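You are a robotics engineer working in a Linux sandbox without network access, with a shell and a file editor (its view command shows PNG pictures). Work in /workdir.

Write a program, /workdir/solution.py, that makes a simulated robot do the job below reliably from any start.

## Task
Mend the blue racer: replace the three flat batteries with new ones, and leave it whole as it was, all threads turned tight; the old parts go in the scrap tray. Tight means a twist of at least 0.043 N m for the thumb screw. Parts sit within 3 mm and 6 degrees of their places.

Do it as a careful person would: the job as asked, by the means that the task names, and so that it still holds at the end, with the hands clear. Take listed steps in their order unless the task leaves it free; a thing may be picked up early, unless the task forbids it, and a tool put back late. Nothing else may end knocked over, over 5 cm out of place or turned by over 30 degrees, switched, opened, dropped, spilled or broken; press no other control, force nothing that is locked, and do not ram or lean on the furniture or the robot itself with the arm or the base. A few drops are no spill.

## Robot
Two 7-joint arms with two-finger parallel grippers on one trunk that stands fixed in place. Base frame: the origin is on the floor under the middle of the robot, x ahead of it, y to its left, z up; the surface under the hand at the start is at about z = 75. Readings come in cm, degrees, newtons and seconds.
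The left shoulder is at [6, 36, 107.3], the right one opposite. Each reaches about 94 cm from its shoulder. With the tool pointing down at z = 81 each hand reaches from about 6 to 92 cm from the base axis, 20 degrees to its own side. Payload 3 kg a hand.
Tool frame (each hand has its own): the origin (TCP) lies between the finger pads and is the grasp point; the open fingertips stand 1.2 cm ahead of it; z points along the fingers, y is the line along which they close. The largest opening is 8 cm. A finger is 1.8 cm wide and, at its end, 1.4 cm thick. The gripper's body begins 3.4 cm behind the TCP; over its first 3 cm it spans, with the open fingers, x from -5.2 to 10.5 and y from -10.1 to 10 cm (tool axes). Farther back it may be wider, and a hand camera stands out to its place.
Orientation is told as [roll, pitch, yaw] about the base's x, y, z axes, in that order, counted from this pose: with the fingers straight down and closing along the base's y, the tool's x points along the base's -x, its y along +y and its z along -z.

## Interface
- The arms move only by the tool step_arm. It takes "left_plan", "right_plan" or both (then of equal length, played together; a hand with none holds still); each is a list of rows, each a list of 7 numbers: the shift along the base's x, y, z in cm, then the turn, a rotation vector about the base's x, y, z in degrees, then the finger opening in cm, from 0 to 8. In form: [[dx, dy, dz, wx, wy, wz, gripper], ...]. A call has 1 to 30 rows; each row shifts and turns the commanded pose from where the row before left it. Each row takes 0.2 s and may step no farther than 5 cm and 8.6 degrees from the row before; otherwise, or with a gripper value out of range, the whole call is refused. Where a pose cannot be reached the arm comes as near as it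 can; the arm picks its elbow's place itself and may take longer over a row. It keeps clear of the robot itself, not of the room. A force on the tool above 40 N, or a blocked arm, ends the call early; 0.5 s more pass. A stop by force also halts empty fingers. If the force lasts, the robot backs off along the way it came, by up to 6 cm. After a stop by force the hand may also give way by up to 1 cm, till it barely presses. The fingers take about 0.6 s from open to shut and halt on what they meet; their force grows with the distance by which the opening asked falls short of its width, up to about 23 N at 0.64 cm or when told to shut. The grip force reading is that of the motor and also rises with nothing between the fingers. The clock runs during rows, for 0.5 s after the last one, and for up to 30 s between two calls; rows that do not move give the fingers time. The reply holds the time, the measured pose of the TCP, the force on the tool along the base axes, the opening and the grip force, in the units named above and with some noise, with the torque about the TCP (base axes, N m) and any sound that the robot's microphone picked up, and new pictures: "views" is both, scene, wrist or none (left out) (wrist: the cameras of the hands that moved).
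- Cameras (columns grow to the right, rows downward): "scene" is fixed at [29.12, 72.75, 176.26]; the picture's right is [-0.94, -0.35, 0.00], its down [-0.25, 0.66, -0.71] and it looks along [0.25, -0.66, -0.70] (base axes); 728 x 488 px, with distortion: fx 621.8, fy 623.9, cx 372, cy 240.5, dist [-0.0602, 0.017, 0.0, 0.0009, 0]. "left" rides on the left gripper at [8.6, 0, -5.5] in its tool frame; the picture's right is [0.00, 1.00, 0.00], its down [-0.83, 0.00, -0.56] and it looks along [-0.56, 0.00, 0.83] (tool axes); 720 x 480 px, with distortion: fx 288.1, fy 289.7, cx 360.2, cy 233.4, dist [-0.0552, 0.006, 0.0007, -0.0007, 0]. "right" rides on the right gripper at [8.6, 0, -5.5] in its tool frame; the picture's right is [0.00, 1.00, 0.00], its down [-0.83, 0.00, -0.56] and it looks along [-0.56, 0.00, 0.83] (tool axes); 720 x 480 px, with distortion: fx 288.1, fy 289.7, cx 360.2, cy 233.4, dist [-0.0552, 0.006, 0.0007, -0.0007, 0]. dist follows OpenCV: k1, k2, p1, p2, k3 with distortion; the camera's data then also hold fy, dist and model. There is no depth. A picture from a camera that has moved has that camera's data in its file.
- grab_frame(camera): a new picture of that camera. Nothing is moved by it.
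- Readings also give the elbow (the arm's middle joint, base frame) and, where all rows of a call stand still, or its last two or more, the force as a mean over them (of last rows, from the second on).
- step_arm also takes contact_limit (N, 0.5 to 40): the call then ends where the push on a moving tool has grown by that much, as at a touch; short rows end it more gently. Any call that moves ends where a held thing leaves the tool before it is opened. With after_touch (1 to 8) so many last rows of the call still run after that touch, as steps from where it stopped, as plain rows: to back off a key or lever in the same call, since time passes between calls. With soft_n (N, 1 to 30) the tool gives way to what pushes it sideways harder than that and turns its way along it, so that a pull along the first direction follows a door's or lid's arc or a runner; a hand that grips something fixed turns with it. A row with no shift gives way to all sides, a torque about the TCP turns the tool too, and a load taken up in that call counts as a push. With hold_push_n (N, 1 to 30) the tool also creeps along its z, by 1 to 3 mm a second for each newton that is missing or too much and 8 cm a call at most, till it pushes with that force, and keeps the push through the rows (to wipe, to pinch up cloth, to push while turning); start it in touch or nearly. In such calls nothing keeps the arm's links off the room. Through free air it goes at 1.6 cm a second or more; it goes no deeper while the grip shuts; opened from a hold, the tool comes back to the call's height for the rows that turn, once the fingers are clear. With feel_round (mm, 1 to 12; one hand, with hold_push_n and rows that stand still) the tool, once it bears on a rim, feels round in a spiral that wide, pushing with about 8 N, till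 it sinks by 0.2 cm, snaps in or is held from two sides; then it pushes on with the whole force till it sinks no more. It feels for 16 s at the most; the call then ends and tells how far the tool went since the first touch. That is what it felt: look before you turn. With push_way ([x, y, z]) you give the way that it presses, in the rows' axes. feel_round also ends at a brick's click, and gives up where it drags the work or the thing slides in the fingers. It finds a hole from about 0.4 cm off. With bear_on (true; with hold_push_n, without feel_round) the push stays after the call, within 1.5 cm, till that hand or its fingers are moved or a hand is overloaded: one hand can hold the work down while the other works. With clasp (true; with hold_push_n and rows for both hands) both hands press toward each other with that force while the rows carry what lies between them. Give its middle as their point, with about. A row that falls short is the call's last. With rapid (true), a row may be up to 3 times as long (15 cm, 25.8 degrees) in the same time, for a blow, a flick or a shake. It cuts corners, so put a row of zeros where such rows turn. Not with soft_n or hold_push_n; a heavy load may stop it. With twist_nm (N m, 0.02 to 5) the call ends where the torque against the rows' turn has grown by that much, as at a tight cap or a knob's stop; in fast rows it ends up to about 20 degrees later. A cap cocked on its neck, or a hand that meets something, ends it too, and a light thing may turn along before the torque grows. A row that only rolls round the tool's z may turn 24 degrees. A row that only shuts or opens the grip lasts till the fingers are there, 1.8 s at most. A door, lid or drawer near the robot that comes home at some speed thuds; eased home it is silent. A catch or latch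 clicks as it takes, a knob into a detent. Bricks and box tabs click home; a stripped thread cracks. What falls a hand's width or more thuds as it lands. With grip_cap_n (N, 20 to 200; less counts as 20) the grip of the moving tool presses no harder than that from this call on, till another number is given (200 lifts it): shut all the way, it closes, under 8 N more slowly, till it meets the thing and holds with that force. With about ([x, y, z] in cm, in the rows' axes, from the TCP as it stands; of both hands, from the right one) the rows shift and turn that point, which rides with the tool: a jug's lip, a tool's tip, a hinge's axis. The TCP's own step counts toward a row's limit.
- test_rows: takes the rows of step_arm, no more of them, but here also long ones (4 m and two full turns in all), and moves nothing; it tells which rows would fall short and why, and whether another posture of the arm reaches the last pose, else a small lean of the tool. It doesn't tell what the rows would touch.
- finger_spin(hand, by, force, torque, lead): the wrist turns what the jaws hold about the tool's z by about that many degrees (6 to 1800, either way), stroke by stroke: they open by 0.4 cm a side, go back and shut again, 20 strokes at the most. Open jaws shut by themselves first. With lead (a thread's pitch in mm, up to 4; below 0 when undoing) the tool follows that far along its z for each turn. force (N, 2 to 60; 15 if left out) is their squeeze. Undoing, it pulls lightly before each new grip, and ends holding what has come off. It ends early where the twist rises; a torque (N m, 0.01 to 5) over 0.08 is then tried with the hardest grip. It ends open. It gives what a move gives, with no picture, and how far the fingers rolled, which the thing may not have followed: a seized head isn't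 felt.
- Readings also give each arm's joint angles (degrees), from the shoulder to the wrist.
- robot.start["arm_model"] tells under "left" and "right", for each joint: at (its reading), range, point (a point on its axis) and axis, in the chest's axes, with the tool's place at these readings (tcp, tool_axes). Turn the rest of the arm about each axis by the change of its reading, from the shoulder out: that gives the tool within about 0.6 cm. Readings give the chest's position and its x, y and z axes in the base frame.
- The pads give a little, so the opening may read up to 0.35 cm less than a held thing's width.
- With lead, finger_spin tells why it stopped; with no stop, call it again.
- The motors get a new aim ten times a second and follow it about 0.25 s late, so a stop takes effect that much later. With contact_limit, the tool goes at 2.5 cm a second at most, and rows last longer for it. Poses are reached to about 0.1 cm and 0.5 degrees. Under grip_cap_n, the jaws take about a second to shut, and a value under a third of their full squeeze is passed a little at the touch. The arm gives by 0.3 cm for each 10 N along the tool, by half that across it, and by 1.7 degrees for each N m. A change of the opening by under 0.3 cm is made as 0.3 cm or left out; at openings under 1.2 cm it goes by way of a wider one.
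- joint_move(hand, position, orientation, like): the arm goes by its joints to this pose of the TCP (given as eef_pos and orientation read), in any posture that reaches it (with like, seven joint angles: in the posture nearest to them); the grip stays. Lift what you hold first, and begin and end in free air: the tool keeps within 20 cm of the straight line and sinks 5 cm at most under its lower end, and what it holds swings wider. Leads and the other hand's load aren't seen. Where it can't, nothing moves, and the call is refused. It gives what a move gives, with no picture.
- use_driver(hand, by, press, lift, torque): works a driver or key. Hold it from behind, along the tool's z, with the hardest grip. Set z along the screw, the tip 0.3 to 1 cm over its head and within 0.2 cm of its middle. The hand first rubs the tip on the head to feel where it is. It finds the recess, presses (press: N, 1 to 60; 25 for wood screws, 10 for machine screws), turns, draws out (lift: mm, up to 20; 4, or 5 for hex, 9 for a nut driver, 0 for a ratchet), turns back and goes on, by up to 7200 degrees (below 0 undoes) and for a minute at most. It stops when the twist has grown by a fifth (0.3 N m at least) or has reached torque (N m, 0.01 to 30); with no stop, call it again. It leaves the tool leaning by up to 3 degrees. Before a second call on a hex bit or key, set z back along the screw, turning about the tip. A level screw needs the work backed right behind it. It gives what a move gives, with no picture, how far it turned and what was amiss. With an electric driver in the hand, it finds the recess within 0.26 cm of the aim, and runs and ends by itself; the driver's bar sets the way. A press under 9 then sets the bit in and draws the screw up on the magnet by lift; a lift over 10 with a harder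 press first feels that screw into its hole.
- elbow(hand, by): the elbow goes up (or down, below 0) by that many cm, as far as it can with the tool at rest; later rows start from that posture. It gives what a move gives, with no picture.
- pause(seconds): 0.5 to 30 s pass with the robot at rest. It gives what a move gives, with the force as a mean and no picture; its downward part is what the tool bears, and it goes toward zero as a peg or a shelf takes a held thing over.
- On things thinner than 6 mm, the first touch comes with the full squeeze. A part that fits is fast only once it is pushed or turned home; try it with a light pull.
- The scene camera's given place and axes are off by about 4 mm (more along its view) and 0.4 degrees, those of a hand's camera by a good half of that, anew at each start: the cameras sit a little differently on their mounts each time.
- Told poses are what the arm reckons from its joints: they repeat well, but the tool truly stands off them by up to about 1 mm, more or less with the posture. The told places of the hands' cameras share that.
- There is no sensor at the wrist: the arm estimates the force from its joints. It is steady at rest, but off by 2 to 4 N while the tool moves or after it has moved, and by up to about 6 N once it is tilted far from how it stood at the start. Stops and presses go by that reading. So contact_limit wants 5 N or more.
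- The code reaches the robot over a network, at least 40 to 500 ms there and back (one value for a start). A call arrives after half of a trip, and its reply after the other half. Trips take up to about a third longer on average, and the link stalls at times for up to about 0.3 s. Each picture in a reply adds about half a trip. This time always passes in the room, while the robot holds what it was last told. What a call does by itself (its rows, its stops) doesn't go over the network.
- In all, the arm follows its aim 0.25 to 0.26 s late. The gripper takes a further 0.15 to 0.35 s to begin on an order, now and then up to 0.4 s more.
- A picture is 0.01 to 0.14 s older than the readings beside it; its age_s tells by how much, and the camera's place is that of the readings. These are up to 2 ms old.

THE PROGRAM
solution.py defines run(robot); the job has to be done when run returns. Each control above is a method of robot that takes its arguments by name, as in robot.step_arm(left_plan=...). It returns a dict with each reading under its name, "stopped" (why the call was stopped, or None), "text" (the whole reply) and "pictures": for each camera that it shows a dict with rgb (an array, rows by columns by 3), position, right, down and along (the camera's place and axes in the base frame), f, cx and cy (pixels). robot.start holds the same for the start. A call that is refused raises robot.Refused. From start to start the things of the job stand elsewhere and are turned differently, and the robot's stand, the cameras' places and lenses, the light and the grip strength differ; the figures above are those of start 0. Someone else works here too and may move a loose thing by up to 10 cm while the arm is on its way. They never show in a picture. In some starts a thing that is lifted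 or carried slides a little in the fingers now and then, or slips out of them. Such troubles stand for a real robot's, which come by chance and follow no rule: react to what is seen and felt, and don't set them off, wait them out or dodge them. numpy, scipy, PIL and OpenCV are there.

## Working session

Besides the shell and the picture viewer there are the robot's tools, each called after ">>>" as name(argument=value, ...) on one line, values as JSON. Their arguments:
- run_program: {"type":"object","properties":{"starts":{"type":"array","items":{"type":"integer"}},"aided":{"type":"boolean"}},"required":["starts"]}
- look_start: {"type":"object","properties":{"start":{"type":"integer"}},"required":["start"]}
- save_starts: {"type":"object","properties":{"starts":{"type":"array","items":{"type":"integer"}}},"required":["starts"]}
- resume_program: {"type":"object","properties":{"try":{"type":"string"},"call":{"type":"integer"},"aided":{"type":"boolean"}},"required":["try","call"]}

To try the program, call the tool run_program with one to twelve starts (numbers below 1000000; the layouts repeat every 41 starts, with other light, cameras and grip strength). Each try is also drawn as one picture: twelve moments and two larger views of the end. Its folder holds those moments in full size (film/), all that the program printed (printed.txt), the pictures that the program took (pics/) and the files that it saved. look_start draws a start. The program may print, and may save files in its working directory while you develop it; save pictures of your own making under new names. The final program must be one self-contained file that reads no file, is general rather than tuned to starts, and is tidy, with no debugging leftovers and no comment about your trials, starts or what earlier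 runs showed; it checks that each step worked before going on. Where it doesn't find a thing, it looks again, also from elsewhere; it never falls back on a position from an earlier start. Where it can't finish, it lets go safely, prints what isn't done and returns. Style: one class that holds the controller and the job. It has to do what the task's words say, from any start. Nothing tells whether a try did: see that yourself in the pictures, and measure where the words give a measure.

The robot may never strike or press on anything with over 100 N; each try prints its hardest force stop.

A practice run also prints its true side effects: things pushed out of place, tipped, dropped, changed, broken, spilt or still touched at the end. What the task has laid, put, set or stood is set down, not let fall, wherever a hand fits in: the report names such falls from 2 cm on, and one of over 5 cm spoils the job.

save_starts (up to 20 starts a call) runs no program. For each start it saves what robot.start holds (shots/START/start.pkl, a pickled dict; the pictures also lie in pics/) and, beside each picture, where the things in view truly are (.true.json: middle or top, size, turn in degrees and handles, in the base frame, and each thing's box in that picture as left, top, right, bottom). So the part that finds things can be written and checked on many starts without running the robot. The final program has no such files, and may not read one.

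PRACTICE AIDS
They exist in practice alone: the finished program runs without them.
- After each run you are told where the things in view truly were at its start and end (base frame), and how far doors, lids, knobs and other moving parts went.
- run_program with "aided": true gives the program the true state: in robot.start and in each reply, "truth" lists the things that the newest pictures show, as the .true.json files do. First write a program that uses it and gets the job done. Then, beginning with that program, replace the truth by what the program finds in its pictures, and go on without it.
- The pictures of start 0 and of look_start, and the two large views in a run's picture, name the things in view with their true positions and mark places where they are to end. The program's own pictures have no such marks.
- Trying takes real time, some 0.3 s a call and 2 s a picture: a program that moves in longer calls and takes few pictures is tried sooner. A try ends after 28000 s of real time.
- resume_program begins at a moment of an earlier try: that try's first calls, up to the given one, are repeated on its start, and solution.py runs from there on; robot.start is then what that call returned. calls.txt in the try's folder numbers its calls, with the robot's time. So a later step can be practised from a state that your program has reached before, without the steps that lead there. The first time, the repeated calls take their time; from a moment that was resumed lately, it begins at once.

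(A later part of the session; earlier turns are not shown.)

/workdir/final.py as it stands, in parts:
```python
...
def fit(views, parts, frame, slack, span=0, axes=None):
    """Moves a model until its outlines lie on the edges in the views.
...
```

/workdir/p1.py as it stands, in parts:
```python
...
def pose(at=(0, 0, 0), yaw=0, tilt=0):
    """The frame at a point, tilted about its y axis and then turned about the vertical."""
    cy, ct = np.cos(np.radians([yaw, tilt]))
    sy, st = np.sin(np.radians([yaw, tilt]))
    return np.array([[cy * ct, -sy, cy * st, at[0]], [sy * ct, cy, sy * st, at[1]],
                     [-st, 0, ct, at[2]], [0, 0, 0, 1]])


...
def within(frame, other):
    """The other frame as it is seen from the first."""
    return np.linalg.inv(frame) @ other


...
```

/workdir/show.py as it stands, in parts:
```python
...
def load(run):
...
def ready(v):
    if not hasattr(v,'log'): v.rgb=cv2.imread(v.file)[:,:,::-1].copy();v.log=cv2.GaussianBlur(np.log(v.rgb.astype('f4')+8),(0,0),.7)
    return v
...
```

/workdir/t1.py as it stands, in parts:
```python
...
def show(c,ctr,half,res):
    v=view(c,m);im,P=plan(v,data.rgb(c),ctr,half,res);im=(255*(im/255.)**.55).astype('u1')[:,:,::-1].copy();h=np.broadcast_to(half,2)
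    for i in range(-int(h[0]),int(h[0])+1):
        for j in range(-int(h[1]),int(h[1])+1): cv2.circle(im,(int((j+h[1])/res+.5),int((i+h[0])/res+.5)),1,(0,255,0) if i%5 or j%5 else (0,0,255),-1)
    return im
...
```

```bash
cd /workdir && sed -n 900,1230p p2.py; cat wrap.py; cat fs.sh; cat sm.sh
```

```text
        self.find_car(list(starts.values()))
        views, first = [], None
        for hand in (self.hand, OTHER[self.hand]):
            self.use(hand)
            views += self.calibrate()
            first = self.car.copy() if first is None else first
            if distance(first, self.car) < .5:
                self.offset[hand] += (first - self.car)[:3, 3]
                self.car = first.copy()
            self.move(opening=8)
            views += self.look_round(place(self.car, (16 * SIDE[hand], 9, 0)), 14, (-20, -120))
            self.park(hand)
            views += [self.look(), mounted(starts[hand], self.mount[hand])]
        self.first_views, self.things = views, []
        self.screw = self.add(SCREW, pose((*THREAD, SCREW_TIGHT)), seated=True)
        self.cover = self.add(COVER, COVER_SEAT, seated=True)
        self.flat = [self.add(FLAT_CELL, pose((x, 0, -.1), 90), seated=True) for x in sorted(SLOTS)]
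        self.new = [self.add(NEW_CELL, clip) for clip in CLIPS]
        self.tray = self.add(TRAY, pose((0, 10, BOARD + 1.5)))
        found = self.recognise(self.tray, views, self.car[:3, 3], 35)
        if found.score > SURE:
            self.tray.frame = found.frame
        else:
            self.search(self.tray)

    def over_thread(self, height, roll=0):
        """The upright stance over the thread, with the fingertips at a height."""
        stance = np.r_[place(self.car, (*THREAD, height + FINGERTIP)), 0, 0]
        stance[3] = SIDE[self.hand] * (roll - wrist_roll(self.hand, stance))
        return stance

    def feel_head(self):
        """The height of the screw's head above the chassis."""
        aim = self.over_thread(SCREW_LOOSE + 1)
        self.go(raised(aim, .5))
        self.go(aim, opening=0)
        self.touch(1.6)
        height = self.stance()[2] - FINGERTIP - self.car[2, 3]
        self.lift(1.2)
        return height

    def surround_head(self, height):
        """Brings the open fingers round the screw's head, with their tips at a height."""
        self.go(self.over_thread(self.head_height + .5), opening=2.6)
        self.descend(self.over_thread(height))
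        self.settle(self.over_thread(height))

    def strokes(self, count, way):
        """Turns the screw by wrist strokes; upward of zero the way undoes it."""
        for _ in range(count):
            self.move([0, 0, 0, self.over_thread(0)[3] - 144 * way - self.stance()[3], 0], 2.6)
            self.move([0, 0, 0, 288 * way, 0], 0)
            if abs(self.width() - 1.47) > .3:
                raise RuntimeError("the fingers have missed the screw")

    def centre_on_head(self):
        """Finds the screw's head from two opposite sides, so that the errors cancel."""
        head = (disc(.77, -.425, .425, THREAD), WARM)
        frames = []
        self.travel(self.over_thread(3, -90), 3)
        for roll in (-90, 90):
            self.descend(self.over_thread(3, roll))
            found = fit([self.look()], [head], self.car @ pose((0, 0, self.head_height - .425)),
                        [.5, .5, 0, 0, 0, 0], .6)
            if found.match < .5:
                return False
            frames.append(found.frame)
        self.car[:2, 3] = np.mean(frames, 0)[:2, 3]
        return True

    def screw_hand(self):
        frame = self.car @ pose((*THREAD, 2.4))
        return max(SIDE, key=lambda hand: reach_left(hand, frame))

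    def unscrew(self):
        self.use(self.screw_hand())
        if not self.centre_on_head():
            self.find_marks([SWITCH, SEATED_HEAD])
            raise RuntimeError("the screw's head does not show")
        self.head_height = self.feel_head()
        self.tight_height = self.tight_height or self.head_height
        for count in (8, 3, 3):
            self.surround_head(self.tight_height - .2)
            self.strokes(count, 1)
            self.move(opening=2.6)
            self.lift(1.5)
            self.head_height = self.feel_head()
            if self.head_height > self.tight_height + .3:
                break
        else:
            raise RuntimeError("the screw does not come loose")
        self.surround_head(self.head_height - .575)
        self.strokes(1, 1)
        self.move(opening=2.6)
        self.lift(2)
        self.screw.seat = None
        self.screw.frame = self.car @ pose((*THREAD, self.head_height - .425))

    def stand_screw(self):
        """Puts the screw, from wherever it is, upright in its stand."""
        screw, goals = self.screw, upright(STAND, SCREW_STOOD)
        if not screw.seen:
            self.search(screw)
        if self.is_upright() and distance(screw.frame, self.car @ goals[0]) < .6:
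            return
        self.take(screw, lambda: self.on_car(goals))
        self.insert(goals, [STAND_HOLE], ring(.12), .65)
        self.release(1.4)
        screw.frame, views = self.car @ goals[0], [self.look()]
        if not self.see(screw, views, .3) or screw_lie(views, screw.frame[:3, 3])[2, 2] < .9:
            screw.seen = False
            raise RuntimeError("the screw does not stand in its stand")

    def is_covered(self):
        seat = within(self.car @ COVER_SEAT, self.cover.frame)
        return np.linalg.norm(seat[:3, 3]) < .5 and seat[0, 0] > .99

    def unlatch(self, plan):
        """Pulls the cover off its catch, while the other hand holds the car down."""
        other = OTHER[self.hand]
        press = self.holding_stance(other, plan.aim)
        outside = press + [-3, 12 * SIDE[other], 10, 0, 0]
        try:
            self.go(outside, other, opening=3)
            self.go(raised(press, 1.6), other, step=2)
            if not self.touch(2.6, 6, other) or abs(self.stance(other)[2] - press[2]) > .5:
                raise RuntimeError("the other hand does not feel the racer")
            self.move(hand=other, wait=8, hold_push_n=15, bear_on=True, push_way=[0, 0, -1])
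            self.close_on(self.cover, plan)
            gap = self.stance()[2] - self.stance(other)[2]
            self.lift(1.2, step=.1)
            if self.stance()[2] - self.stance(other)[2] < gap + .8:
                self.go(plan.aim, step=.3)
                self.cover.seat, self.held = COVER_SEAT, None
                self.move(opening=plan.opening)
                raise RuntimeError("the cover does not come off its catch")
        finally:
            held, self.held = self.held, None
            self.move([0, 3 * SIDE[other], 4, 0, 0], hand=other, step=2)
            self.move(outside - self.stance(other), hand=other)
            self.park(other)
            self.held = held

    def holding_stance(self, hand, facing):
        """The stance that presses on the chassis in front of the other hand's stance."""
        end = np.sign(frame_of(facing)[:3, 0] @ self.car[:3, 0])
        return wound(hand, stance_of(self.car @ pose((8.7 * end, 0, 1.5), 90 + 90 * end, -28)))

    def room_to_hold(self, plan):
        """The cost of a grip on the seated cover that leaves the other hand no way in."""
        if not self.is_covered():
            return 0
        other = OTHER[plan.hand]
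        press = frame_of(self.holding_stance(other, plan.aim))
        return (HOPELESS * (plan.tool[1, 0] * SIDE[plan.hand] > 0 or plan.aim[4] > 1)
                + 20 * max(.4 - reach_left(other, press), 0))

    def remove_cover(self):
        if not self.cover.seen:
            self.search(self.cover)
        if self.cover.frame[2, 3] < self.car[2, 3] + BOARD + .8:
            return
        self.take(self.cover, lambda: self.rests(self.cover), self.room_to_hold)
        self.lay(self.rests(self.cover))

    def in_tray(self, cell):
        return (abs(within(self.tray.frame, cell.frame)[:3, 3]) < [5, 4, 1.6]).all()

    def see_tray(self):
        load = [cell for cell in self.flat if cell.seen and self.in_tray(cell)]
        before = self.tray.frame
        if not self.see(self.tray, [self.look()], 1.5):
            self.search(self.tray)
        for cell in load:
            cell.frame = pose((self.tray.frame - before)[:3, 3]) @ cell.frame

    def count_scrap(self):
        """Finds anew those batteries that show in the tray."""
        out = [cell for cell in self.flat if cell.seat is None]
        for cell in out:
            cell.seen = False
        self.move(opening=8)
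        views = self.look_round(self.tray.frame[:3, 3], 13, (60, -20, -100, -180), back=-3)
        for cell in out:
            found = self.recognise(cell, views, self.tray.frame[:3, 3], 6)
            if found.score > 2 * DOUBTFUL:
                cell.frame, cell.seen = found.frame, True

    def scrap(self, cell):
        def lanes():
            return [self.tray.frame @ lane for lane in TRAY_LANES]

        if not cell.seen and distance(cell.frame, self.tray.frame) < 12:
            self.count_scrap()
        if not cell.seen:
            self.search(cell)
        if self.in_tray(cell):
            return
        self.take(cell, lanes)
        self.travel(raised(self.aim_for(lanes()).aim, 4.5))
        self.see_tray()
        self.lay(lanes(), 1.6)
        self.travel(self.stance())
        self.see_tray()
        self.see(cell, [self.look()], .6)
        if not self.in_tray(cell):
            cell.seen = False
            raise RuntimeError("a flat battery has missed the tray")

    def read_bay(self):
        """Reads from the marks in the empty bay on which side each slot has its plus."""
        self.use(max(SIDE, key=lambda hand: reach_left(hand, self.car) + 3 * (hand == self.hand)))
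        views = self.look_round(self.car[:3, 3], 6, (-90, -180, 0), back=-2)
        for slot in SLOTS:
            match = {side: fit(views, [plus_mark(slot, side)], self.car, [.1, .1, 0, 0, 0, 0], .2).match
                     for side in (1, -1)}
            self.plus[slot] = max(match, key=match.get)
            if match[self.plus[slot]] < match[-self.plus[slot]] + .2:
                self.find_marks([SWITCH, THREAD_HOLE])
                raise RuntimeError("the marks in the bay do not show")
        marks = [SWITCH, THREAD_HOLE, *(plus_mark(*mark) for mark in self.plus.items())]
        self.car = fit(views, marks, self.car, [.2, .2, 0, 0, 0, .5]).frame

    def cell_seat(self, slot):
        return pose((slot, -.08 * self.plus[slot], -.1), 90 * self.plus[slot])

    def fill(self, slot):
        seat = self.cell_seat(slot)
        spare = [cell for cell in self.new if cell.seat is None]
        for cell in spare:
            if not cell.seen:
                self.search(cell)
        mouth = pose(UP * (CONTACT_TOP + FULL_GRIP.bite - seat[2, 3])) @ seat
        cell = min(spare, key=lambda each: self.plan_grip(each, each.frame, [self.car @ mouth]).cost
                   - HOPELESS * (each.frame[2, 3] > self.car[2, 3] - 1))
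        self.take(cell, lambda: [self.car @ mouth], lambda plan: HOPELESS * (not plan.grip.turn))
        marks = [plus_mark(x, self.plus[x]) for x in SLOTS[SLOTS.index(slot):]]
        self.insert([mouth], marks, grid([0], (.1, -.1, .2, -.2), [0]), .22)
        self.release()
        cell.frame = self.car @ seat
        shows = self.see(cell, [self.look()], .3) and distance(cell.frame, self.car @ seat) < .35
        if not shows or not self.press_home(cell):
            cell.seen = False
            raise RuntimeError("a new battery does not lie in its slot")
        cell.seat = seat

    def press_home(self, cell):
        """Presses on a battery in its slot, and tells whether it lies as low as it should."""
        top = np.r_[cell.frame[:3, 3] + (.7 + FINGERTIP) * UP, self.stance()[3:]]
        self.go(raised(top, 1), opening=0)
        self.touch(1.5, 7)
        excess = self.stance()[2] - top[2]
        self.lift(1.5)
        return abs(excess) < .27

    def refit_cover(self):
        self.take(self.cover, lambda: [self.car @ COVER_SEAT], self.room_to_hold)
        self.insert([COVER_SEAT], [], ring(.15, .3), .12, force=16)
        self.release(1.5)
        self.cover.seat, self.cover.frame = COVER_SEAT, self.car @ COVER_SEAT

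    def start_screw(self):
        """Takes the screw from its stand, and turns it into its thread."""
        screw, goals = self.screw, upright(THREAD, SCREW_LOOSE)
        self.stand_screw()
        self.take(screw, lambda: self.on_car(goals))
        self.insert(goals, [TAB_HOLE], ring(.1, .2), .22)
        self.release(1.2)
        screw.frame, self.head_height = self.car @ goals[0], SCREW_LOOSE + .425
        self.use(self.screw_hand())
        if not self.centre_on_head():
            screw.seen = False
            raise RuntimeError("the screw has not stayed in its hole")
        for _ in range(3):
            self.surround_head(self.tight_height - .2)
            self.strokes(6, -1)
            self.move(opening=2.6)
            self.lift(1.5)
            self.head_height = self.feel_head()
            if self.head_height < self.tight_height + .27:
                return
        screw.seen = False
        raise RuntimeError("the screw has not caught its thread")

    def tighten(self):
        aim = self.over_thread(self.tight_height - .2)
        self.go(raised(aim, 1.5), opening=2.6)
        stops = 0
        for _ in range(6):
            aim[3] = self.stance()[3]
            self.settle(aim)
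            self.reading = self.robot.finger_spin(hand=self.hand, by=540, force=20, lead=.7,
                                                  torque=.06)
            self.opening[self.hand] = self.width()
            stops += "twist" in (self.reading["stopped"] or "")
            if stops == 2:
                break
        self.move(opening=2.6)
        self.lift(1.5)
        if stops < 2 or abs(self.feel_head() - self.tight_height) > .1:
            raise RuntimeError("the screw is not tight yet")

    def run(self):
        steps = [("find the racer", self.survey),
                 ("undo the thumb screw", self.unscrew),
                 ("put the screw in its stand", self.stand_screw),
                 ("take the cover off", self.remove_cover),
                 *[(f"scrap flat battery {k + 1}", lambda k=k: self.scrap(self.flat[k]))
                   for k in range(3)],
                 ("read the bay's marks", self.read_bay),
                 *[(f"fit new battery {k + 1}", lambda k=k: self.fill(SLOTS[k])) for k in range(3)],
                 ("put the cover back", self.refit_cover),
                 ("put the thumb screw back", self.start_screw),
                 ("tighten the thumb screw", self.tighten)]
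        try:
            while steps:
                self.persist(steps[0][1])
                steps.pop(0)
            print("The racer is mended.")
        except (LookupError, self.robot.Refused) as trouble:
            print(f"Stopped: {trouble}. Not done: {', '.join(name for name, _ in steps)}.")
            self.clear_hand()
        if self.hand:
            self.park(self.hand)


def run(robot):
    BatteryChange(robot).run()
"""dev wrapper: logs every call, every fit and (aided) the true errors"""
import sys,pickle,time,traceback,json,os,numpy as np,cv2
import final as F
CFG=json.load(open('/workdir/cfg.json')) if os.path.exists('/workdir/cfg.json') else {}
def r2(x): return np.round(np.asarray(x,float),2).tolist()
def stack(n=4):
    out=[];f=sys._getframe(2)
    while f:
        if f.f_code.co_filename.endswith('final.py') and f.f_code.co_name not in('move','lift','persist','run','<lambda>','<genexpr>','<listcomp>','<dictcomp>','go'): out.append(f.f_code.co_name)
        f=f.f_back
    return '<'.join(out[:n])
class Proxy:
    def __init__(s,r): s.r=r;s.start=r.start;s.Refused=r.Refused;s.f=open('log.txt','w');s.truth=r.start.get('truth') or [];s.hook=None;s.t=0
    def log(s,*a): print(*a,file=s.f,flush=True)
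    def __getattr__(s,name):
        def call(**kw):
            if s.hook: kw=s.hook(name,kw) or kw
            r=getattr(s.r,name)(**kw)
            if r.get('truth') and r.get('pictures'): s.truth=r['truth']
            if name=='grab_frame': s.log(f'c{s.r._n-1} PIC',kw['camera']);return r
            h=kw.get('hand') or ('left' if 'left_plan' in kw else 'right');s.t=r['time']
            ex=[t[:170] for t in r['text'].split('\n') if not t.startswith(('time','left_','right_','chest','left joints','right joints','stopped in'))]
            s.log(f"c{s.r._n-1} {r['time']}",h[0],stack(3),r[h+'_eef_pos'],r[h+'_orientation'],'Fz',r[h+'_wrist_force'][2],'Mz',r[h+'_moment'][2],'w',r[h+'_width'],'j',[int(r[h+'_joint angles'][k]) for k in (0,2,6)],(r['stopped'] or '')[:60],ex or '')
            return r
        return call
NAMES={'the thumb screw':'thumb screw','the cover':'cell cover','a flat battery':'flat battery','a new battery':'fresh battery','the scrap tray':'scrap tray'}
def true_err(P,thing,frame):
    c=[t for t in P.truth if t['name']==NAMES[thing.name]]
    if not c: return None
    off={'the thumb screw':(0,0,-.575),'the cover':(-.95,0,0),'a new battery':(.1,0,0)}.get(thing.name,(0,0,0))
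    p=F.place(frame,off);t=min(c,key=lambda t:np.linalg.norm(t['centre']-p));return r2(p-t['centre']),t['yaw'],t['tilt']
def run(robot):
    P=Proxy(robot);fit0=F.fit;views=[];fits=[];cases=[]
    def fit(vs,parts,frame,slack,span=0,axes=None):
        r=fit0(vs,parts,frame,slack,span,axes);st=stack(2)
        if not st.startswith(('sightings','supports','rate')):
            P.log('     fit',st,[v.n for v in vs],'m',round(r.match,2),'d',r2((F.stance_of(r.frame)-F.stance_of(frame)+180)%360-180))
            fits.append((st,[v.n for v in vs],parts,frame,r.frame,r.match,slack,span,axes))
        return r
    F.fit=fit;m0=F.mounted
    def mounted(v,m):
        m0(v,m)
        if not hasattr(v,'n'): v.n=len(views);v.call=P.r._n-1;v.truth=P.truth;views.append(None)
        else: views[v.n].at=v.at;views[v.n].axes=v.axes
        return v
    def dump():
        pickle.dump((views,fits),open('fits.pkl','wb'));pickle.dump(cases,open('cases.pkl','wb'))
    F.mounted=mounted
    class Job(F.BatteryChange):
        def look(s,hand=None,picture=None):
            v=super().look(hand,picture);v.hand=hand or s.hand;v.tool=s.tool(v.hand);v.width=s.reading[v.hand+'_width'];v.car=None if s.car is None else s.car.copy();v.st=stack(3)
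            views[v.n]=F.SimpleNamespace(**{**{k:x for k,x in vars(v).items() if k!='log'},'shades':{},'clear':np.packbits(v.clear)});return v
        def see(s,thing,vs,*a,**k):
            ok=super().see(thing,vs,*a,**k);P.log('   SEE',thing.name,ok,r2(F.stance_of(thing.frame)),'err',true_err(P,thing,thing.frame));return ok
        def recognise(s,thing,vs,middle,half,*a):
            tr=list({tuple(t['centre']):t for v in vs for t in v.truth if t['name']==NAMES[thing.name]}.values())
            tr=[t for t in tr if not any(o.seen and o is not thing and o.name==thing.name and np.linalg.norm(o.frame[:3,3]-t['centre'])<1.1 for o in s.things)]
            case=dict(views=[v.n for v in vs],first=[v.n for v in s.first_views],car=s.car.copy(),things=[(o.name,o.frame.copy(),o.seen,o.seat) for o in s.things],k=[o is thing for o in s.things].index(True),middle=middle,half=half,truth=tr);cases.append(case)
            ok=super().recognise(thing,vs,middle,half,*a);P.truth=tr or P.truth;e=ok.score and true_err(P,thing,ok.frame)
            P.log('   RECOGNISE',thing.name,half,f'{ok.score:.2f}',ok.score and np.round(F.stance_of(F.within(s.car,ok.frame))).astype(int).tolist(),'err',e and e[0],*(['TRUE',[np.round(F.within(s.car,F.pose(t['centre']))[:3,3]).astype(int).tolist() for t in tr]] if not e or np.linalg.norm(e[0])>.5 else []))
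            dump();return ok
        def see_grasp(s,v):
            super().see_grasp(v);P.log('   GRASP',s.held.name,r2(F.stance_of(s.held.grasp)),'err',true_err(P,s.held,s.tool()@s.held.grasp))
        def see_car(s,*a,**k):
            ok=super().see_car(*a,**k);P.log('   CAR',ok,r2(F.stance_of(s.car)));return ok
        def calibrate(s):
            r=super().calibrate();P.log('   CAL',s.hand,r2(s.mount[s.hand]),r2(F.stance_of(s.car)));return r
        def reach_for(s,thing,plan,*a):
            P.log('   PLAN',thing.name,plan.hand,r2(plan.aim),'cost',round(plan.cost,1),tuple(plan.grip)[1:2]+tuple(plan.grip)[4:7]);return super().reach_for(thing,plan,*a)
        def lower(s,*a,**k):
            e=super().lower(*a,**k);P.log('   LOWER',s.held.name,round(e,2));return e
        def feel_head(s):
            e=super().feel_head();P.log('   HEAD',round(e,2));return e
        def persist(s,step,*a):
            s.step_no=getattr(s,'step_no',0)+1;P.log('STEP',s.step_no,getattr(step,'__name__',''))
            try: return super().persist(step,*a)
            except LookupError as e:
                if not CFG.get('go_on') or s.step_no in(1,2,3,4,12,13): raise
                F.print('GAVE UP',e);s.clear_hand()
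    F.print=lambda *a:(print(f'c{P.r._n-1}',' '.join(map(str,a))[:60]) if not CFG.get('faults') or 'GAVE' in str(a) or 'mended' in str(a) or 'Stopped' in str(a) else 0,P.log('PRINT',f'c{P.r._n-1}',' '.join(map(str,a))[:70]))
    job=Job(P)
    if CFG.get('faults'):
        import faults;faults.install(P,job,CFG,stack)
    try:
        if CFG.get('scenario'): import scen;getattr(scen,CFG['scenario'])(F,P,job,CFG)
        else: job.run()
    except Exception: P.log(traceback.format_exc());print(traceback.format_exc()[-700:])
    finally:
        import resource;dump();print('t',P.t,'MB',resource.getrusage(0).ru_maxrss//1024)
#!/bin/sh
for d in runs/$1; do echo "== $d"; grep -E "FAULT|RECOGNISE|PRINT|PLAN|Error|LOWER" $d/log.txt | grep -vE "cost [0-4]\.[0-9] \(0.[345]+, [0-9]+, 0[.0-9]*, 0\)|left the fingers|scrap tray 35|LOWER.* -?0\.[01]" | sed 's/ battery//; s/  */ /g; s/RECOGNISE/REC/; s/PRINT //; s/, /,/g; s/ the thumb screw / /; s/ the / /g; s/ a / /g;s/\(\.[0-9]\)[0-9]\([],]\)/\1\2/g' | cut -c1-110 | uniq | head -${2:-45}; done
#!/bin/sh
grep -E "$2" runs/$1/log.txt | cut -c1-${3:-170}
```

```bash
cd /workdir && ls runs | tail -12; d=$(ls -d runs/041*36* | head -1); echo $d; grep -nE "^c2(2[0-9]|3[0-9]|4[0-9]|5[0-9]) |SEE a flat|PLAN a flat|PRINT" $d/log.txt | cut -c1-190 | sed -n 1,90p
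```

```text
040_start22
040_start6
041_start10
041_start28
041_start29
041_start30
041_start31
041_start32
041_start33
041_start34
041_start35
041_start36
runs/041_start36
387:   PLAN a flat battery right [78.26, -5.45, 84.59, 89.99, 0.0] cost 14.6 (-0.37, 90, 0, 0)
394:   SEE a flat battery True [78.31, -5.39, 83.02, 179.98, -0.0] err ([0.01, 0.11, 0.02], -89.0, 0)
400:   SEE a flat battery True [78.32, -5.38, 83.02, -179.96, -0.0] err ([0.02, 0.12, 0.02], -89.0, 0)
458:   SEE a flat battery True [69.82, 17.88, 77.58, 90.77, 0.1] err ([0.02, 0.08, 0.08], -178.0, 0)
460:   PLAN a flat battery left [78.26, -2.63, 84.56, -90.01, -12.0] cost 14.8 (-0.37, 90, 0, 0)
469:   SEE a flat battery True [78.31, -3.01, 83.02, -179.75, -0.0] err ([0.01, -0.01, 0.02], 91.0, 0)
475:   SEE a flat battery False [78.31, -3.01, 83.02, -179.75, -0.0] err ([0.01, -0.01, 0.02], 91.0, 0)
477:c220 448.7 l settle<reach_for<take [78.13, -2.71, 86.08] [-0.3, -12.0, -90.0] Fz 1.5 Mz -0.03 w 6.2 j [13, 31, -59]  
478:c221 449.8 l settle<reach_for<take [78.28, -2.68, 86.09] [-0.3, -12.0, -90.0] Fz 1.1 Mz -0.08 w 6.2 j [13, 31, -59]  
479:c222 450.9 l settle<reach_for<take [78.18, -2.63, 86.1] [-0.3, -12.0, -90.0] Fz -0.3 Mz -0.09 w 6.2 j [13, 31, -59]  
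480:c223 451.9 l settle<reach_for<take [78.21, -2.74, 86.07] [-0.3, -12.0, -90.0] Fz 0.1 Mz -0.2 w 6.2 j [13, 31, -59]  
481:c224 454.4 l reach_for<take<scrap [78.24, -2.7, 84.49] [-0.3, -12.0, -90.0] Fz 1.9 Mz -0.02 w 6.2 j [13, 31, -59]  
482:c225 455.5 l settle<reach_for<take [78.24, -2.7, 84.5] [-0.3, -12.0, -90.0] Fz 1.8 Mz -0.02 w 6.2 j [13, 31, -59]  
483:c226 456.5 l settle<reach_for<take [78.15, -2.65, 84.62] [-0.3, -12.0, -90.0] Fz 0.3 Mz 0.13 w 6.2 j [13, 31, -59]  
484:c227 457.6 l settle<reach_for<take [78.15, -2.76, 84.51] [-0.3, -12.0, -90.0] Fz -0.8 Mz 0.05 w 6.2 j [13, 31, -59]  
485:c228 458.7 l settle<reach_for<take [78.2, -2.65, 84.66] [-0.3, -12.0, -90.0] Fz -1.0 Mz 0.03 w 6.2 j [13, 31, -59]  
486:c229 460.3 l touch<lift_out<pick [78.26, -2.64, 84.47] [-0.2, -12.0, -90.0] Fz 0.4 Mz 0.23 w 6.2 j [13, 31, -59] stopped in row 5 (left hand): the force on the tool changed  
487:c230 461.2 l lift_out<pick<take [78.24, -2.65, 84.47] [-0.2, -12.0, -90.0] Fz 0.1 Mz 0.22 w 6.2 j [13, 31, -59]  
488:c231 462.3 l settle<lift_out<pick [78.24, -2.65, 84.72] [-0.3, -12.0, -90.0] Fz -1.6 Mz 0.01 w 6.2 j [13, 31, -59]  
489:c232 463.4 l settle<lift_out<pick [78.16, -2.61, 84.74] [-0.3, -12.0, -90.0] Fz -0.6 Mz -0.03 w 6.2 j [13, 31, -59]  
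490:c233 464.4 l settle<lift_out<pick [78.16, -2.76, 84.68] [-0.3, -12.0, -90.0] Fz -1.0 Mz 0.1 w 6.2 j [13, 31, -59]  
491:c234 465.5 l settle<lift_out<pick [78.22, -2.65, 84.82] [-0.3, -12.0, -90.0] Fz -0.2 Mz 0.06 w 6.2 j [13, 31, -59]  
492:c235 470.0 l lift_out<pick<take [78.26, -2.64, 84.85] [-0.4, -11.8, -90.0] Fz 1.7 Mz 0.08 w 0.0 j [14, 31, -59]  
493:c236 471.3 l close_on<lift_out<pick [78.26, -2.64, 84.85] [-0.4, -11.8, -90.0] Fz 1.7 Mz 0.07 w 0.0 j [14, 31, -59]  
494:PRINT c236 the fingers have missed a flat battery
495:c237 472.6 l clear_hand [78.27, -2.63, 84.84] [-0.3, -11.8, -90.0] Fz 2.3 Mz 0.05 w 0.82 j [13, 31, -59]  
496:c238 474.5 l clear_hand [78.21, -2.63, 89.05] [-0.4, -11.8, -90.0] Fz -0.2 Mz -0.01 w 0.82 j [13, 31, -59]  
497:c239 476.1 l park<use<look_over [78.18, -2.67, 97.02] [-0.4, -11.9, -90.0] Fz -0.9 Mz -0.09 w 0.82 j [16, 30, -60]  
498:c240 480.5 l park<use<look_over [47.97, 47.04, 108.01] [-0.5, -0.2, 0.1] Fz -0.9 Mz -0.05 w 0.82 j [-35, 18, -21]  
499:c241 481.9 r look_over<search<scrap [47.99, -47.01, 107.94] [-0.1, -0.2, 0.2] Fz -0.2 Mz -0.12 w 7.96 j [-19, 4, -16]  
500:c242 486.7 r travel<look_round<look_over [78.22, -3.01, 93.18] [-0.2, -0.3, -60.2] Fz 0.2 Mz 0.03 w 7.96 j [18, 13, 88]  
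501:c243 PIC right
502:c244 490.2 r travel<look_round<look_over [78.15, -3.0, 93.11] [-0.3, -0.2, 20.2] Fz -0.2 Mz 0.02 w 7.96 j [14, 22, 10]  
503:c245 PIC right
504:c246 493.5 r travel<look_round<look_over [78.23, -3.01, 93.06] [0.2, -0.3, 100.0] Fz 0.2 Mz -0.03 w 7.96 j [9, 34, -66]  
505:c247 PIC right
506:c248 496.8 r travel<look_round<look_over [78.25, -2.99, 93.17] [0.1, -0.2, 179.8] Fz 1.0 Mz 0.07 w 7.96 j [7, 40, -144]  
507:c249 PIC right
509:   PLAN a flat battery right [77.61, -3.07, 84.63, 89.94, 0.0] cost 16.9 (-0.37, 90, 0, 0)
510:c250 519.1 r travel<reach_for<take [77.57, -3.08, 88.58] [0.1, -0.3, 89.9] Fz 1.6 Mz 0.11 w 6.16 j [8, 31, -55]  
511:c251 PIC right
515:   SEE a flat battery True [77.62, -3.01, 83.06, 179.63, 0.07] err ([0.12, 0.09, 0.06], 90.0, 0)
516:c252 521.1 r descend<reach_for<take [77.66, -2.98, 86.89] [0.1, -0.3, 90.0] Fz 1.0 Mz 0.26 w 6.16 j [9, 31, -55]  
517:c253 PIC right
521:   SEE a flat battery True [77.62, -3.04, 83.06, -179.84, 0.07] err ([0.12, 0.06, 0.06], 90.0, 0)
522:c254 522.6 r settle<reach_for<take [77.59, -3.11, 86.2] [0.1, -0.3, 90.0] Fz 1.3 Mz 0.23 w 6.16 j [9, 31, -55]  
523:c255 523.8 r settle<reach_for<take [77.62, -3.02, 86.1] [0.1, -0.3, 90.0] Fz 1.2 Mz 0.27 w 6.16 j [9, 30, -55]  
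524:c256 526.3 r reach_for<take<scrap [77.61, -2.96, 84.66] [0.1, -0.3, 90.0] Fz 0.6 Mz 0.16 w 6.16 j [9, 30, -55]  
525:c257 527.3 r settle<reach_for<take [77.57, -3.06, 84.69] [0.1, -0.3, 90.0] Fz 0.3 Mz 0.16 w 6.16 j [9, 30, -55]  
526:c258 528.4 r settle<reach_for<take [77.66, -3.12, 84.57] [0.1, -0.3, 90.0] Fz 0.0 Mz 0.19 w 6.16 j [9, 30, -55]  
527:c259 529.5 r settle<reach_for<take [77.64, -2.95, 84.68] [0.1, -0.3, 90.0] Fz -1.3 Mz 0.09 w 6.16 j [9, 30, -55]  
582:   SEE a flat battery True [67.17, 17.88, 77.54, -88.21, 0.26] err ([-0.83, 0.08, 0.04], -180.0, 45)
584:   PLAN a flat battery right [78.26, -0.51, 84.59, 89.99, -2.0] cost 15.6 (-0.37, 90, 0, 0)
590:   SEE a flat battery True [78.18, -0.51, 83.02, 179.71, -0.0] err ([0.58, 0.09, 0.02], -91.0, 0)
596:   SEE a flat battery True [78.24, -0.47, 83.02, 179.37, -0.0] err ([0.64, 0.13, 0.02], -91.0, 0)
609:PRINT c297 a flat battery left the fingers
622:   PLAN a flat battery left [78.37, -0.3, 84.61, -90.08, -8.0] cost 17.5 (-0.37, 90, 0, 0)
631:   SEE a flat battery True [78.37, -0.41, 83.09, -1.04, 0.69] err ([-0.03, 0.19, 0.09], -90.0, 0)
637:   SEE a flat battery True [78.36, -0.45, 83.09, -1.05, 0.69] err ([-0.04, 0.15, 0.09], -90.0, 0)
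703:   SEE a flat battery False [71.39, 17.86, 77.6, 88.91, 0.14] err ([-0.01, 0.06, 0.1], -1.0, 0)
1024:PRINT c555 The racer is mended.
```

```bash
cd /workdir && cat show.py; cat cases.py; cat t8.py; ls; ls runs/041_start36 | head; du -sh runs; df -h . | tail -1
```

```text
"""python3 show.py run pattern [max] [half] [zoom]: overlays of fits"""
import sys,pickle,re,glob,os,cv2,numpy as np
import final as F
def load(run):
    views,fits=pickle.load(open(f'runs/{run}/fits.pkl','rb'))
    files=sorted(glob.glob(f'runs/{run}/pics/*.png'),key=lambda f:int(os.path.basename(f).split('_')[0]))
    first={h:[f for f in files if os.path.basename(f)==f'000_{h}.png'] for h in F.SIDE};rest=[f for f in files if not os.path.basename(f).startswith('000_')];k=0
    for v in views:
        v.clear=np.unpackbits(v.clear).reshape(480,720)
        if v.call<=0: v.file=(first[v.hand] or [None])[0]
        else: v.file=rest[k];k+=1
    return views,fits
def ready(v):
    if not hasattr(v,'log'): v.rgb=cv2.imread(v.file)[:,:,::-1].copy();v.log=cv2.GaussianBlur(np.log(v.rgb.astype('f4')+8),(0,0),.7)
    return v
def draw(v,parts,frames,half=100,zoom=2,text=''):
    ready(v);c=F.project(v,F.place(frames[-1],np.mean([p.mean(0) for p,_ in parts],0))).round().astype(int);im=(255*(v.rgb/255.)**.55).astype('u1')[:,:,::-1].copy()
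    im[cv2.Canny(v.clear*255,50,100)>0]=(255,0,255)
    im=cv2.warpAffine(im,np.array([[zoom,0,(half-c[0])*zoom+(zoom-1)/2],[0,zoom,(half-c[1])*zoom+(zoom-1)/2]],float),(int(2*half*zoom),)*2,flags=cv2.INTER_CUBIC)
    for T,col in zip(frames[::-1],((0,255,0),(0,0,255))):
        for P,w in parts:
            o=F.outline(v,T,P,np.eye(3))
            if o:
                for p in o[0][::(1 if col[1] else 3)]: cv2.circle(im,tuple(((p-c+half)*zoom+(zoom-1)/2).round().astype(int).tolist()),1,col,-1)
    cv2.putText(im,text,(3,14),0,.45,(0,255,255));return im
def sheet(ims,cols,f='v/a.png'):
    ims=ims+[0*ims[0]]*(-len(ims)%cols);cv2.imwrite(f,np.vstack([np.hstack(ims[i:i+cols]) for i in range(0,len(ims),cols)]))
np.set_printoptions(suppress=True,linewidth=200,precision=2)
if __name__=='__main__':
    views,fits=load(sys.argv[1]);a=sys.argv[3:]+[None]*3;half=int(a[1] or 110);zoom=float(a[2] or 1.6)
    ims=[draw(views[n],parts,[f0,f1],half,zoom,f'{n} {st} {m:.2f}') for st,ns,parts,f0,f1,m,*_ in fits for n in ns[:1] if re.search(sys.argv[2],f'{st} #{n}#')][:int(a[0] or 15)]
    sheet(ims,int(1800/ims[0].shape[1]))
import pickle,glob,os,show,final as F,numpy as np,cv2,time
from types import SimpleNamespace as NS
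KIND={k['name']:k for k in (F.SCREW,F.COVER,F.FLAT_CELL,F.NEW_CELL,F.TRAY)}
OFF={'the thumb screw':(0,0,-.575),'the cover':(-.95,0,0),'a new battery':(.1,0,0)}
def each(pat,name=''):
    for d in sorted(glob.glob(f'runs/{pat}')):
        if not os.path.exists(d+'/cases.pkl'): continue
        run=d[5:];views,fits=show.load(run)
        for i,c in enumerate(pickle.load(open(d+'/cases.pkl','rb'))):
            if name not in c['things'][c['k']][0]: continue
            def build(c=c):
                for v in views: v.__dict__.pop('log',None);v.__dict__.pop('rgb',None);v.shades={}
                j=F.BatteryChange(NS(start={}));j.car=c['car'];j.hand='left'
                for n,fr,seen,seat in c['things']:
                    t=j.add(KIND[n],np.eye(4));t.frame=fr;t.seen=seen;t.seat=seat;j.things[-1]=t
                j.screw,j.cover,j.tray=j.things[0],j.things[1],j.things[-1];j.flat=j.things[2:5];j.new=j.things[5:8]
                for t,h in zip(j.things,[F.pose((*F.THREAD,F.SCREW_TIGHT)),F.COVER_SEAT,*[F.pose((x,0,-.1),90) for x in sorted(F.SLOTS)],*F.CLIPS]): t.home=j.car@h
                j.first_views=[show.ready(views[n]) for n in c['first']]
                return j,j.things[c['k']],[show.ready(views[n]) for n in c['views']]
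            yield f'{run}:{i}',c,build,views,fits
def err(thing,c):
    if not c['truth']: return 99
    return min(np.linalg.norm(F.place(thing.frame,OFF.get(thing.name,(0,0,0)))-t['centre']) for t in c['truth'])
import final as F,numpy as np,time,sys
from types import SimpleNamespace as NS
np.set_printoptions(suppress=True,linewidth=200,precision=1)
def job(bx,by,tray=(20.6,7.8,-90)):
    j=F.BatteryChange(NS(start={}));j.car=F.pose((bx,by,83.1),90);j.hand='left' if by>0 else 'right'
    j.screw=j.add(F.SCREW,F.pose((*F.THREAD,F.SCREW_LOOSE)));j.cover=j.add(F.COVER,F.COVER_SEAT,True)
    j.flat=[j.add(F.FLAT_CELL,F.pose((x,0,-.1),90),True) for x in sorted(F.SLOTS)];j.new=[j.add(F.NEW_CELL,c) for c in F.CLIPS]
    j.tray=j.add(F.TRAY,F.pose((*tray[:2],F.BOARD+1.5),tray[2]-90));return j
def do(j,th,goals,extra=lambda p:0,end=None):
    t=time.time();p=j.plan_grip(th,th.frame,goals,extra)
    if p.cost>=F.HOPELESS: return 'NONE'
    j.hand=p.hand;j.held=th;th.grasp=p.grasp;th.width=p.grip.width;q=j.aim_for(goals);th.frame=q.goal if end is None else end;j.held=None
    g=F.stance_of(F.within(j.tray.frame if 'flat' in th.name else j.car,q.goal))
    return f"{p.hand[0]}{p.cost:.0f}b{p.grip.bite}"+(f"t{p.aim[4]:.0f}/{q.aim[4]:.0f}" if abs(p.aim[4])+abs(q.aim[4])>.5 else '')+('S' if th.rolls and not p.grip.turn else '')+(f"({g[1]:.1f},{g[2]:.1f},{g[3]:.0f})" if "flat" in th.name else f'@{g[0]:.0f}' if th is j.cover else '')+(f' T{time.time()-t:.1f}' if time.time()-t>1 else '')
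if __name__=='__main__':
  for bx,by,tr in [(63.3,12,(-3.4,13.2,-168))]+[(x,y,(20.6,7.8,-90)) for x in (63.3,73.3,78.3) for y in (-8,-3,2,7,12)]:
    j=job(bx,by,tr);o=[do(j,j.screw,j.on_car(F.upright(F.STAND,F.SCREW_STOOD))),do(j,j.cover,j.rests(j.cover),j.room_to_hold),'|']
    o+=[do(j,c,[j.tray.frame@l for l in F.TRAY_LANES]) for c in j.flat]+['|'];j.plus={0:1,-2.5:-1,2.5:-1}
    o+=[do(j,c,[j.car@F.pose(F.UP*(F.CONTACT_TOP+F.FULL_GRIP.bite+.1))@j.cell_seat(s)],lambda p:F.HOPELESS*(not p.grip.turn),j.car@j.cell_seat(s)) for c,s in zip(j.new,F.SLOTS)]+['|',do(j,j.cover,[j.car@F.COVER_SEAT],j.room_to_hold),do(j,j.screw,j.on_car(F.upright(F.THREAD,F.SCREW_LOOSE)))]
    print(bx,by,*o)
__pycache__
aided.py
build.sh
cases.py
cfg_faults.json
cfg_screw.json
chk.py
data.py
dev.py
ed.py
faults.py
final.py
fitlib.py
fs.sh
head.py
j7.py
jig.py
mont.py
p1.py
p1_old.py
p1_v2.py
p2.py
p2_old.py
p2_v2.py
pics
runs
scen.py
shots
show.py
slide.py
sm.sh
solution.py
start0
t1.py
t10.py
t11.py
t12.py
t13.py
t2.py
t3.py
t4.py
t5.py
t6.py
t7.py
t8.py
t9.py
tab.py
v
vis.py
wrap.py
calls.txt
cases.pkl
film
film.png
fits.pkl
log.txt
pics
printed.txt
solution.py
4.1G	runs
/dev/vda        252G  5.7G   76G   8% /
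```

```bash
cd /workdir && cat > t14.py <<'E'
"""marks fit in 'sight' views on seated things: how reliable, also when the car is displaced"""
import show,final as F,numpy as np,glob,sys
for d in sorted(glob.glob('runs/'+sys.argv[1])):
    views,fits=show.load(d[5:]);o=[]
    for v in views:
        if not v.st.startswith('sight') or v.car is None: continue
        t=F.within(v.car,v.tool)[:3,3]
        if abs(t[0])>3.2 or abs(t[1])>1.2: continue
        show.ready(v);r=[]
        cover='remove_cover' in v.st or abs(t[0])<.5 and v.width>7
        marks=[F.SWITCH,F.TAB_HOLE if cover else F.THREAD_HOLE]
        for sh in ((0,0),(0,.7),(0,-.7)):
            f=F.fit([v],marks,v.car@F.pose((*sh,0)),[.3,.3,0,0,0,0],.9);e=F.within(v.car,f.frame)[:2,3]
            r.append(f'{f.match:.1f}/{f.support:.1f}/{np.linalg.norm(e):.1f}')
        o.append(('C' if cover else '')+(r[0] if len(set(r))==1 else ' '.join(r)));del v.log,v.rgb;v.shades={}
    print(d[9:],' | '.join(o))
E
python3 t14.py '041*'
```

```text
start10 C0.9/1.8/0.1 | C0.8/1.3/0.1 | 0.9/1.6/0.0 | 0.9/1.6/0.0 | 0.8/1.4/0.0 | 0.9/1.6/0.0 | 0.9/1.7/0.0 | 0.9/1.7/0.0
start28 C0.8/1.5/0.1 0.8/1.5/0.1 0.9/1.6/0.1 | C0.8/1.4/0.1 | 1.0/1.0/0.1 | 1.0/1.0/0.1 | 1.0/1.0/0.1 | 1.0/1.0/0.1 | 0.7/1.2/0.0 0.7/0.9/0.1 0.7/1.2/0.1 | 0.7/1.2/0.1
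start29 C0.6/0.7/0.1 | C0.6/0.8/0.1 | 1.0/1.0/0.0 | 1.0/1.0/0.1 | 1.0/1.0/0.1 | 1.0/1.0/0.0 | 0.8/1.2/0.0 0.8/1.2/0.1 0.8/1.2/0.1 | 0.8/1.5/0.0
start30 C0.7/0.8/0.2 | C0.2/-0.4/1.2 0.2/-0.4/1.2 0.2/-0.4/1.3 | 1.0/1.0/0.1 | 1.0/1.0/0.1 | 1.0/1.0/0.1 | 1.0/1.0/0.1 | 0.7/1.0/0.1 | 0.7/1.1/0.1Traceback (most recent call last):
  File "/workdir/t14.py", line 4, in <module>
    views,fits=show.load(d[5:]);o=[]
               ~~~~~~~~~^^^^^^^
  File "/workdir/show.py", line 11, in load
    else: v.file=rest[k];k+=1
                 ~~~~^^^
IndexError: list index out of range
```

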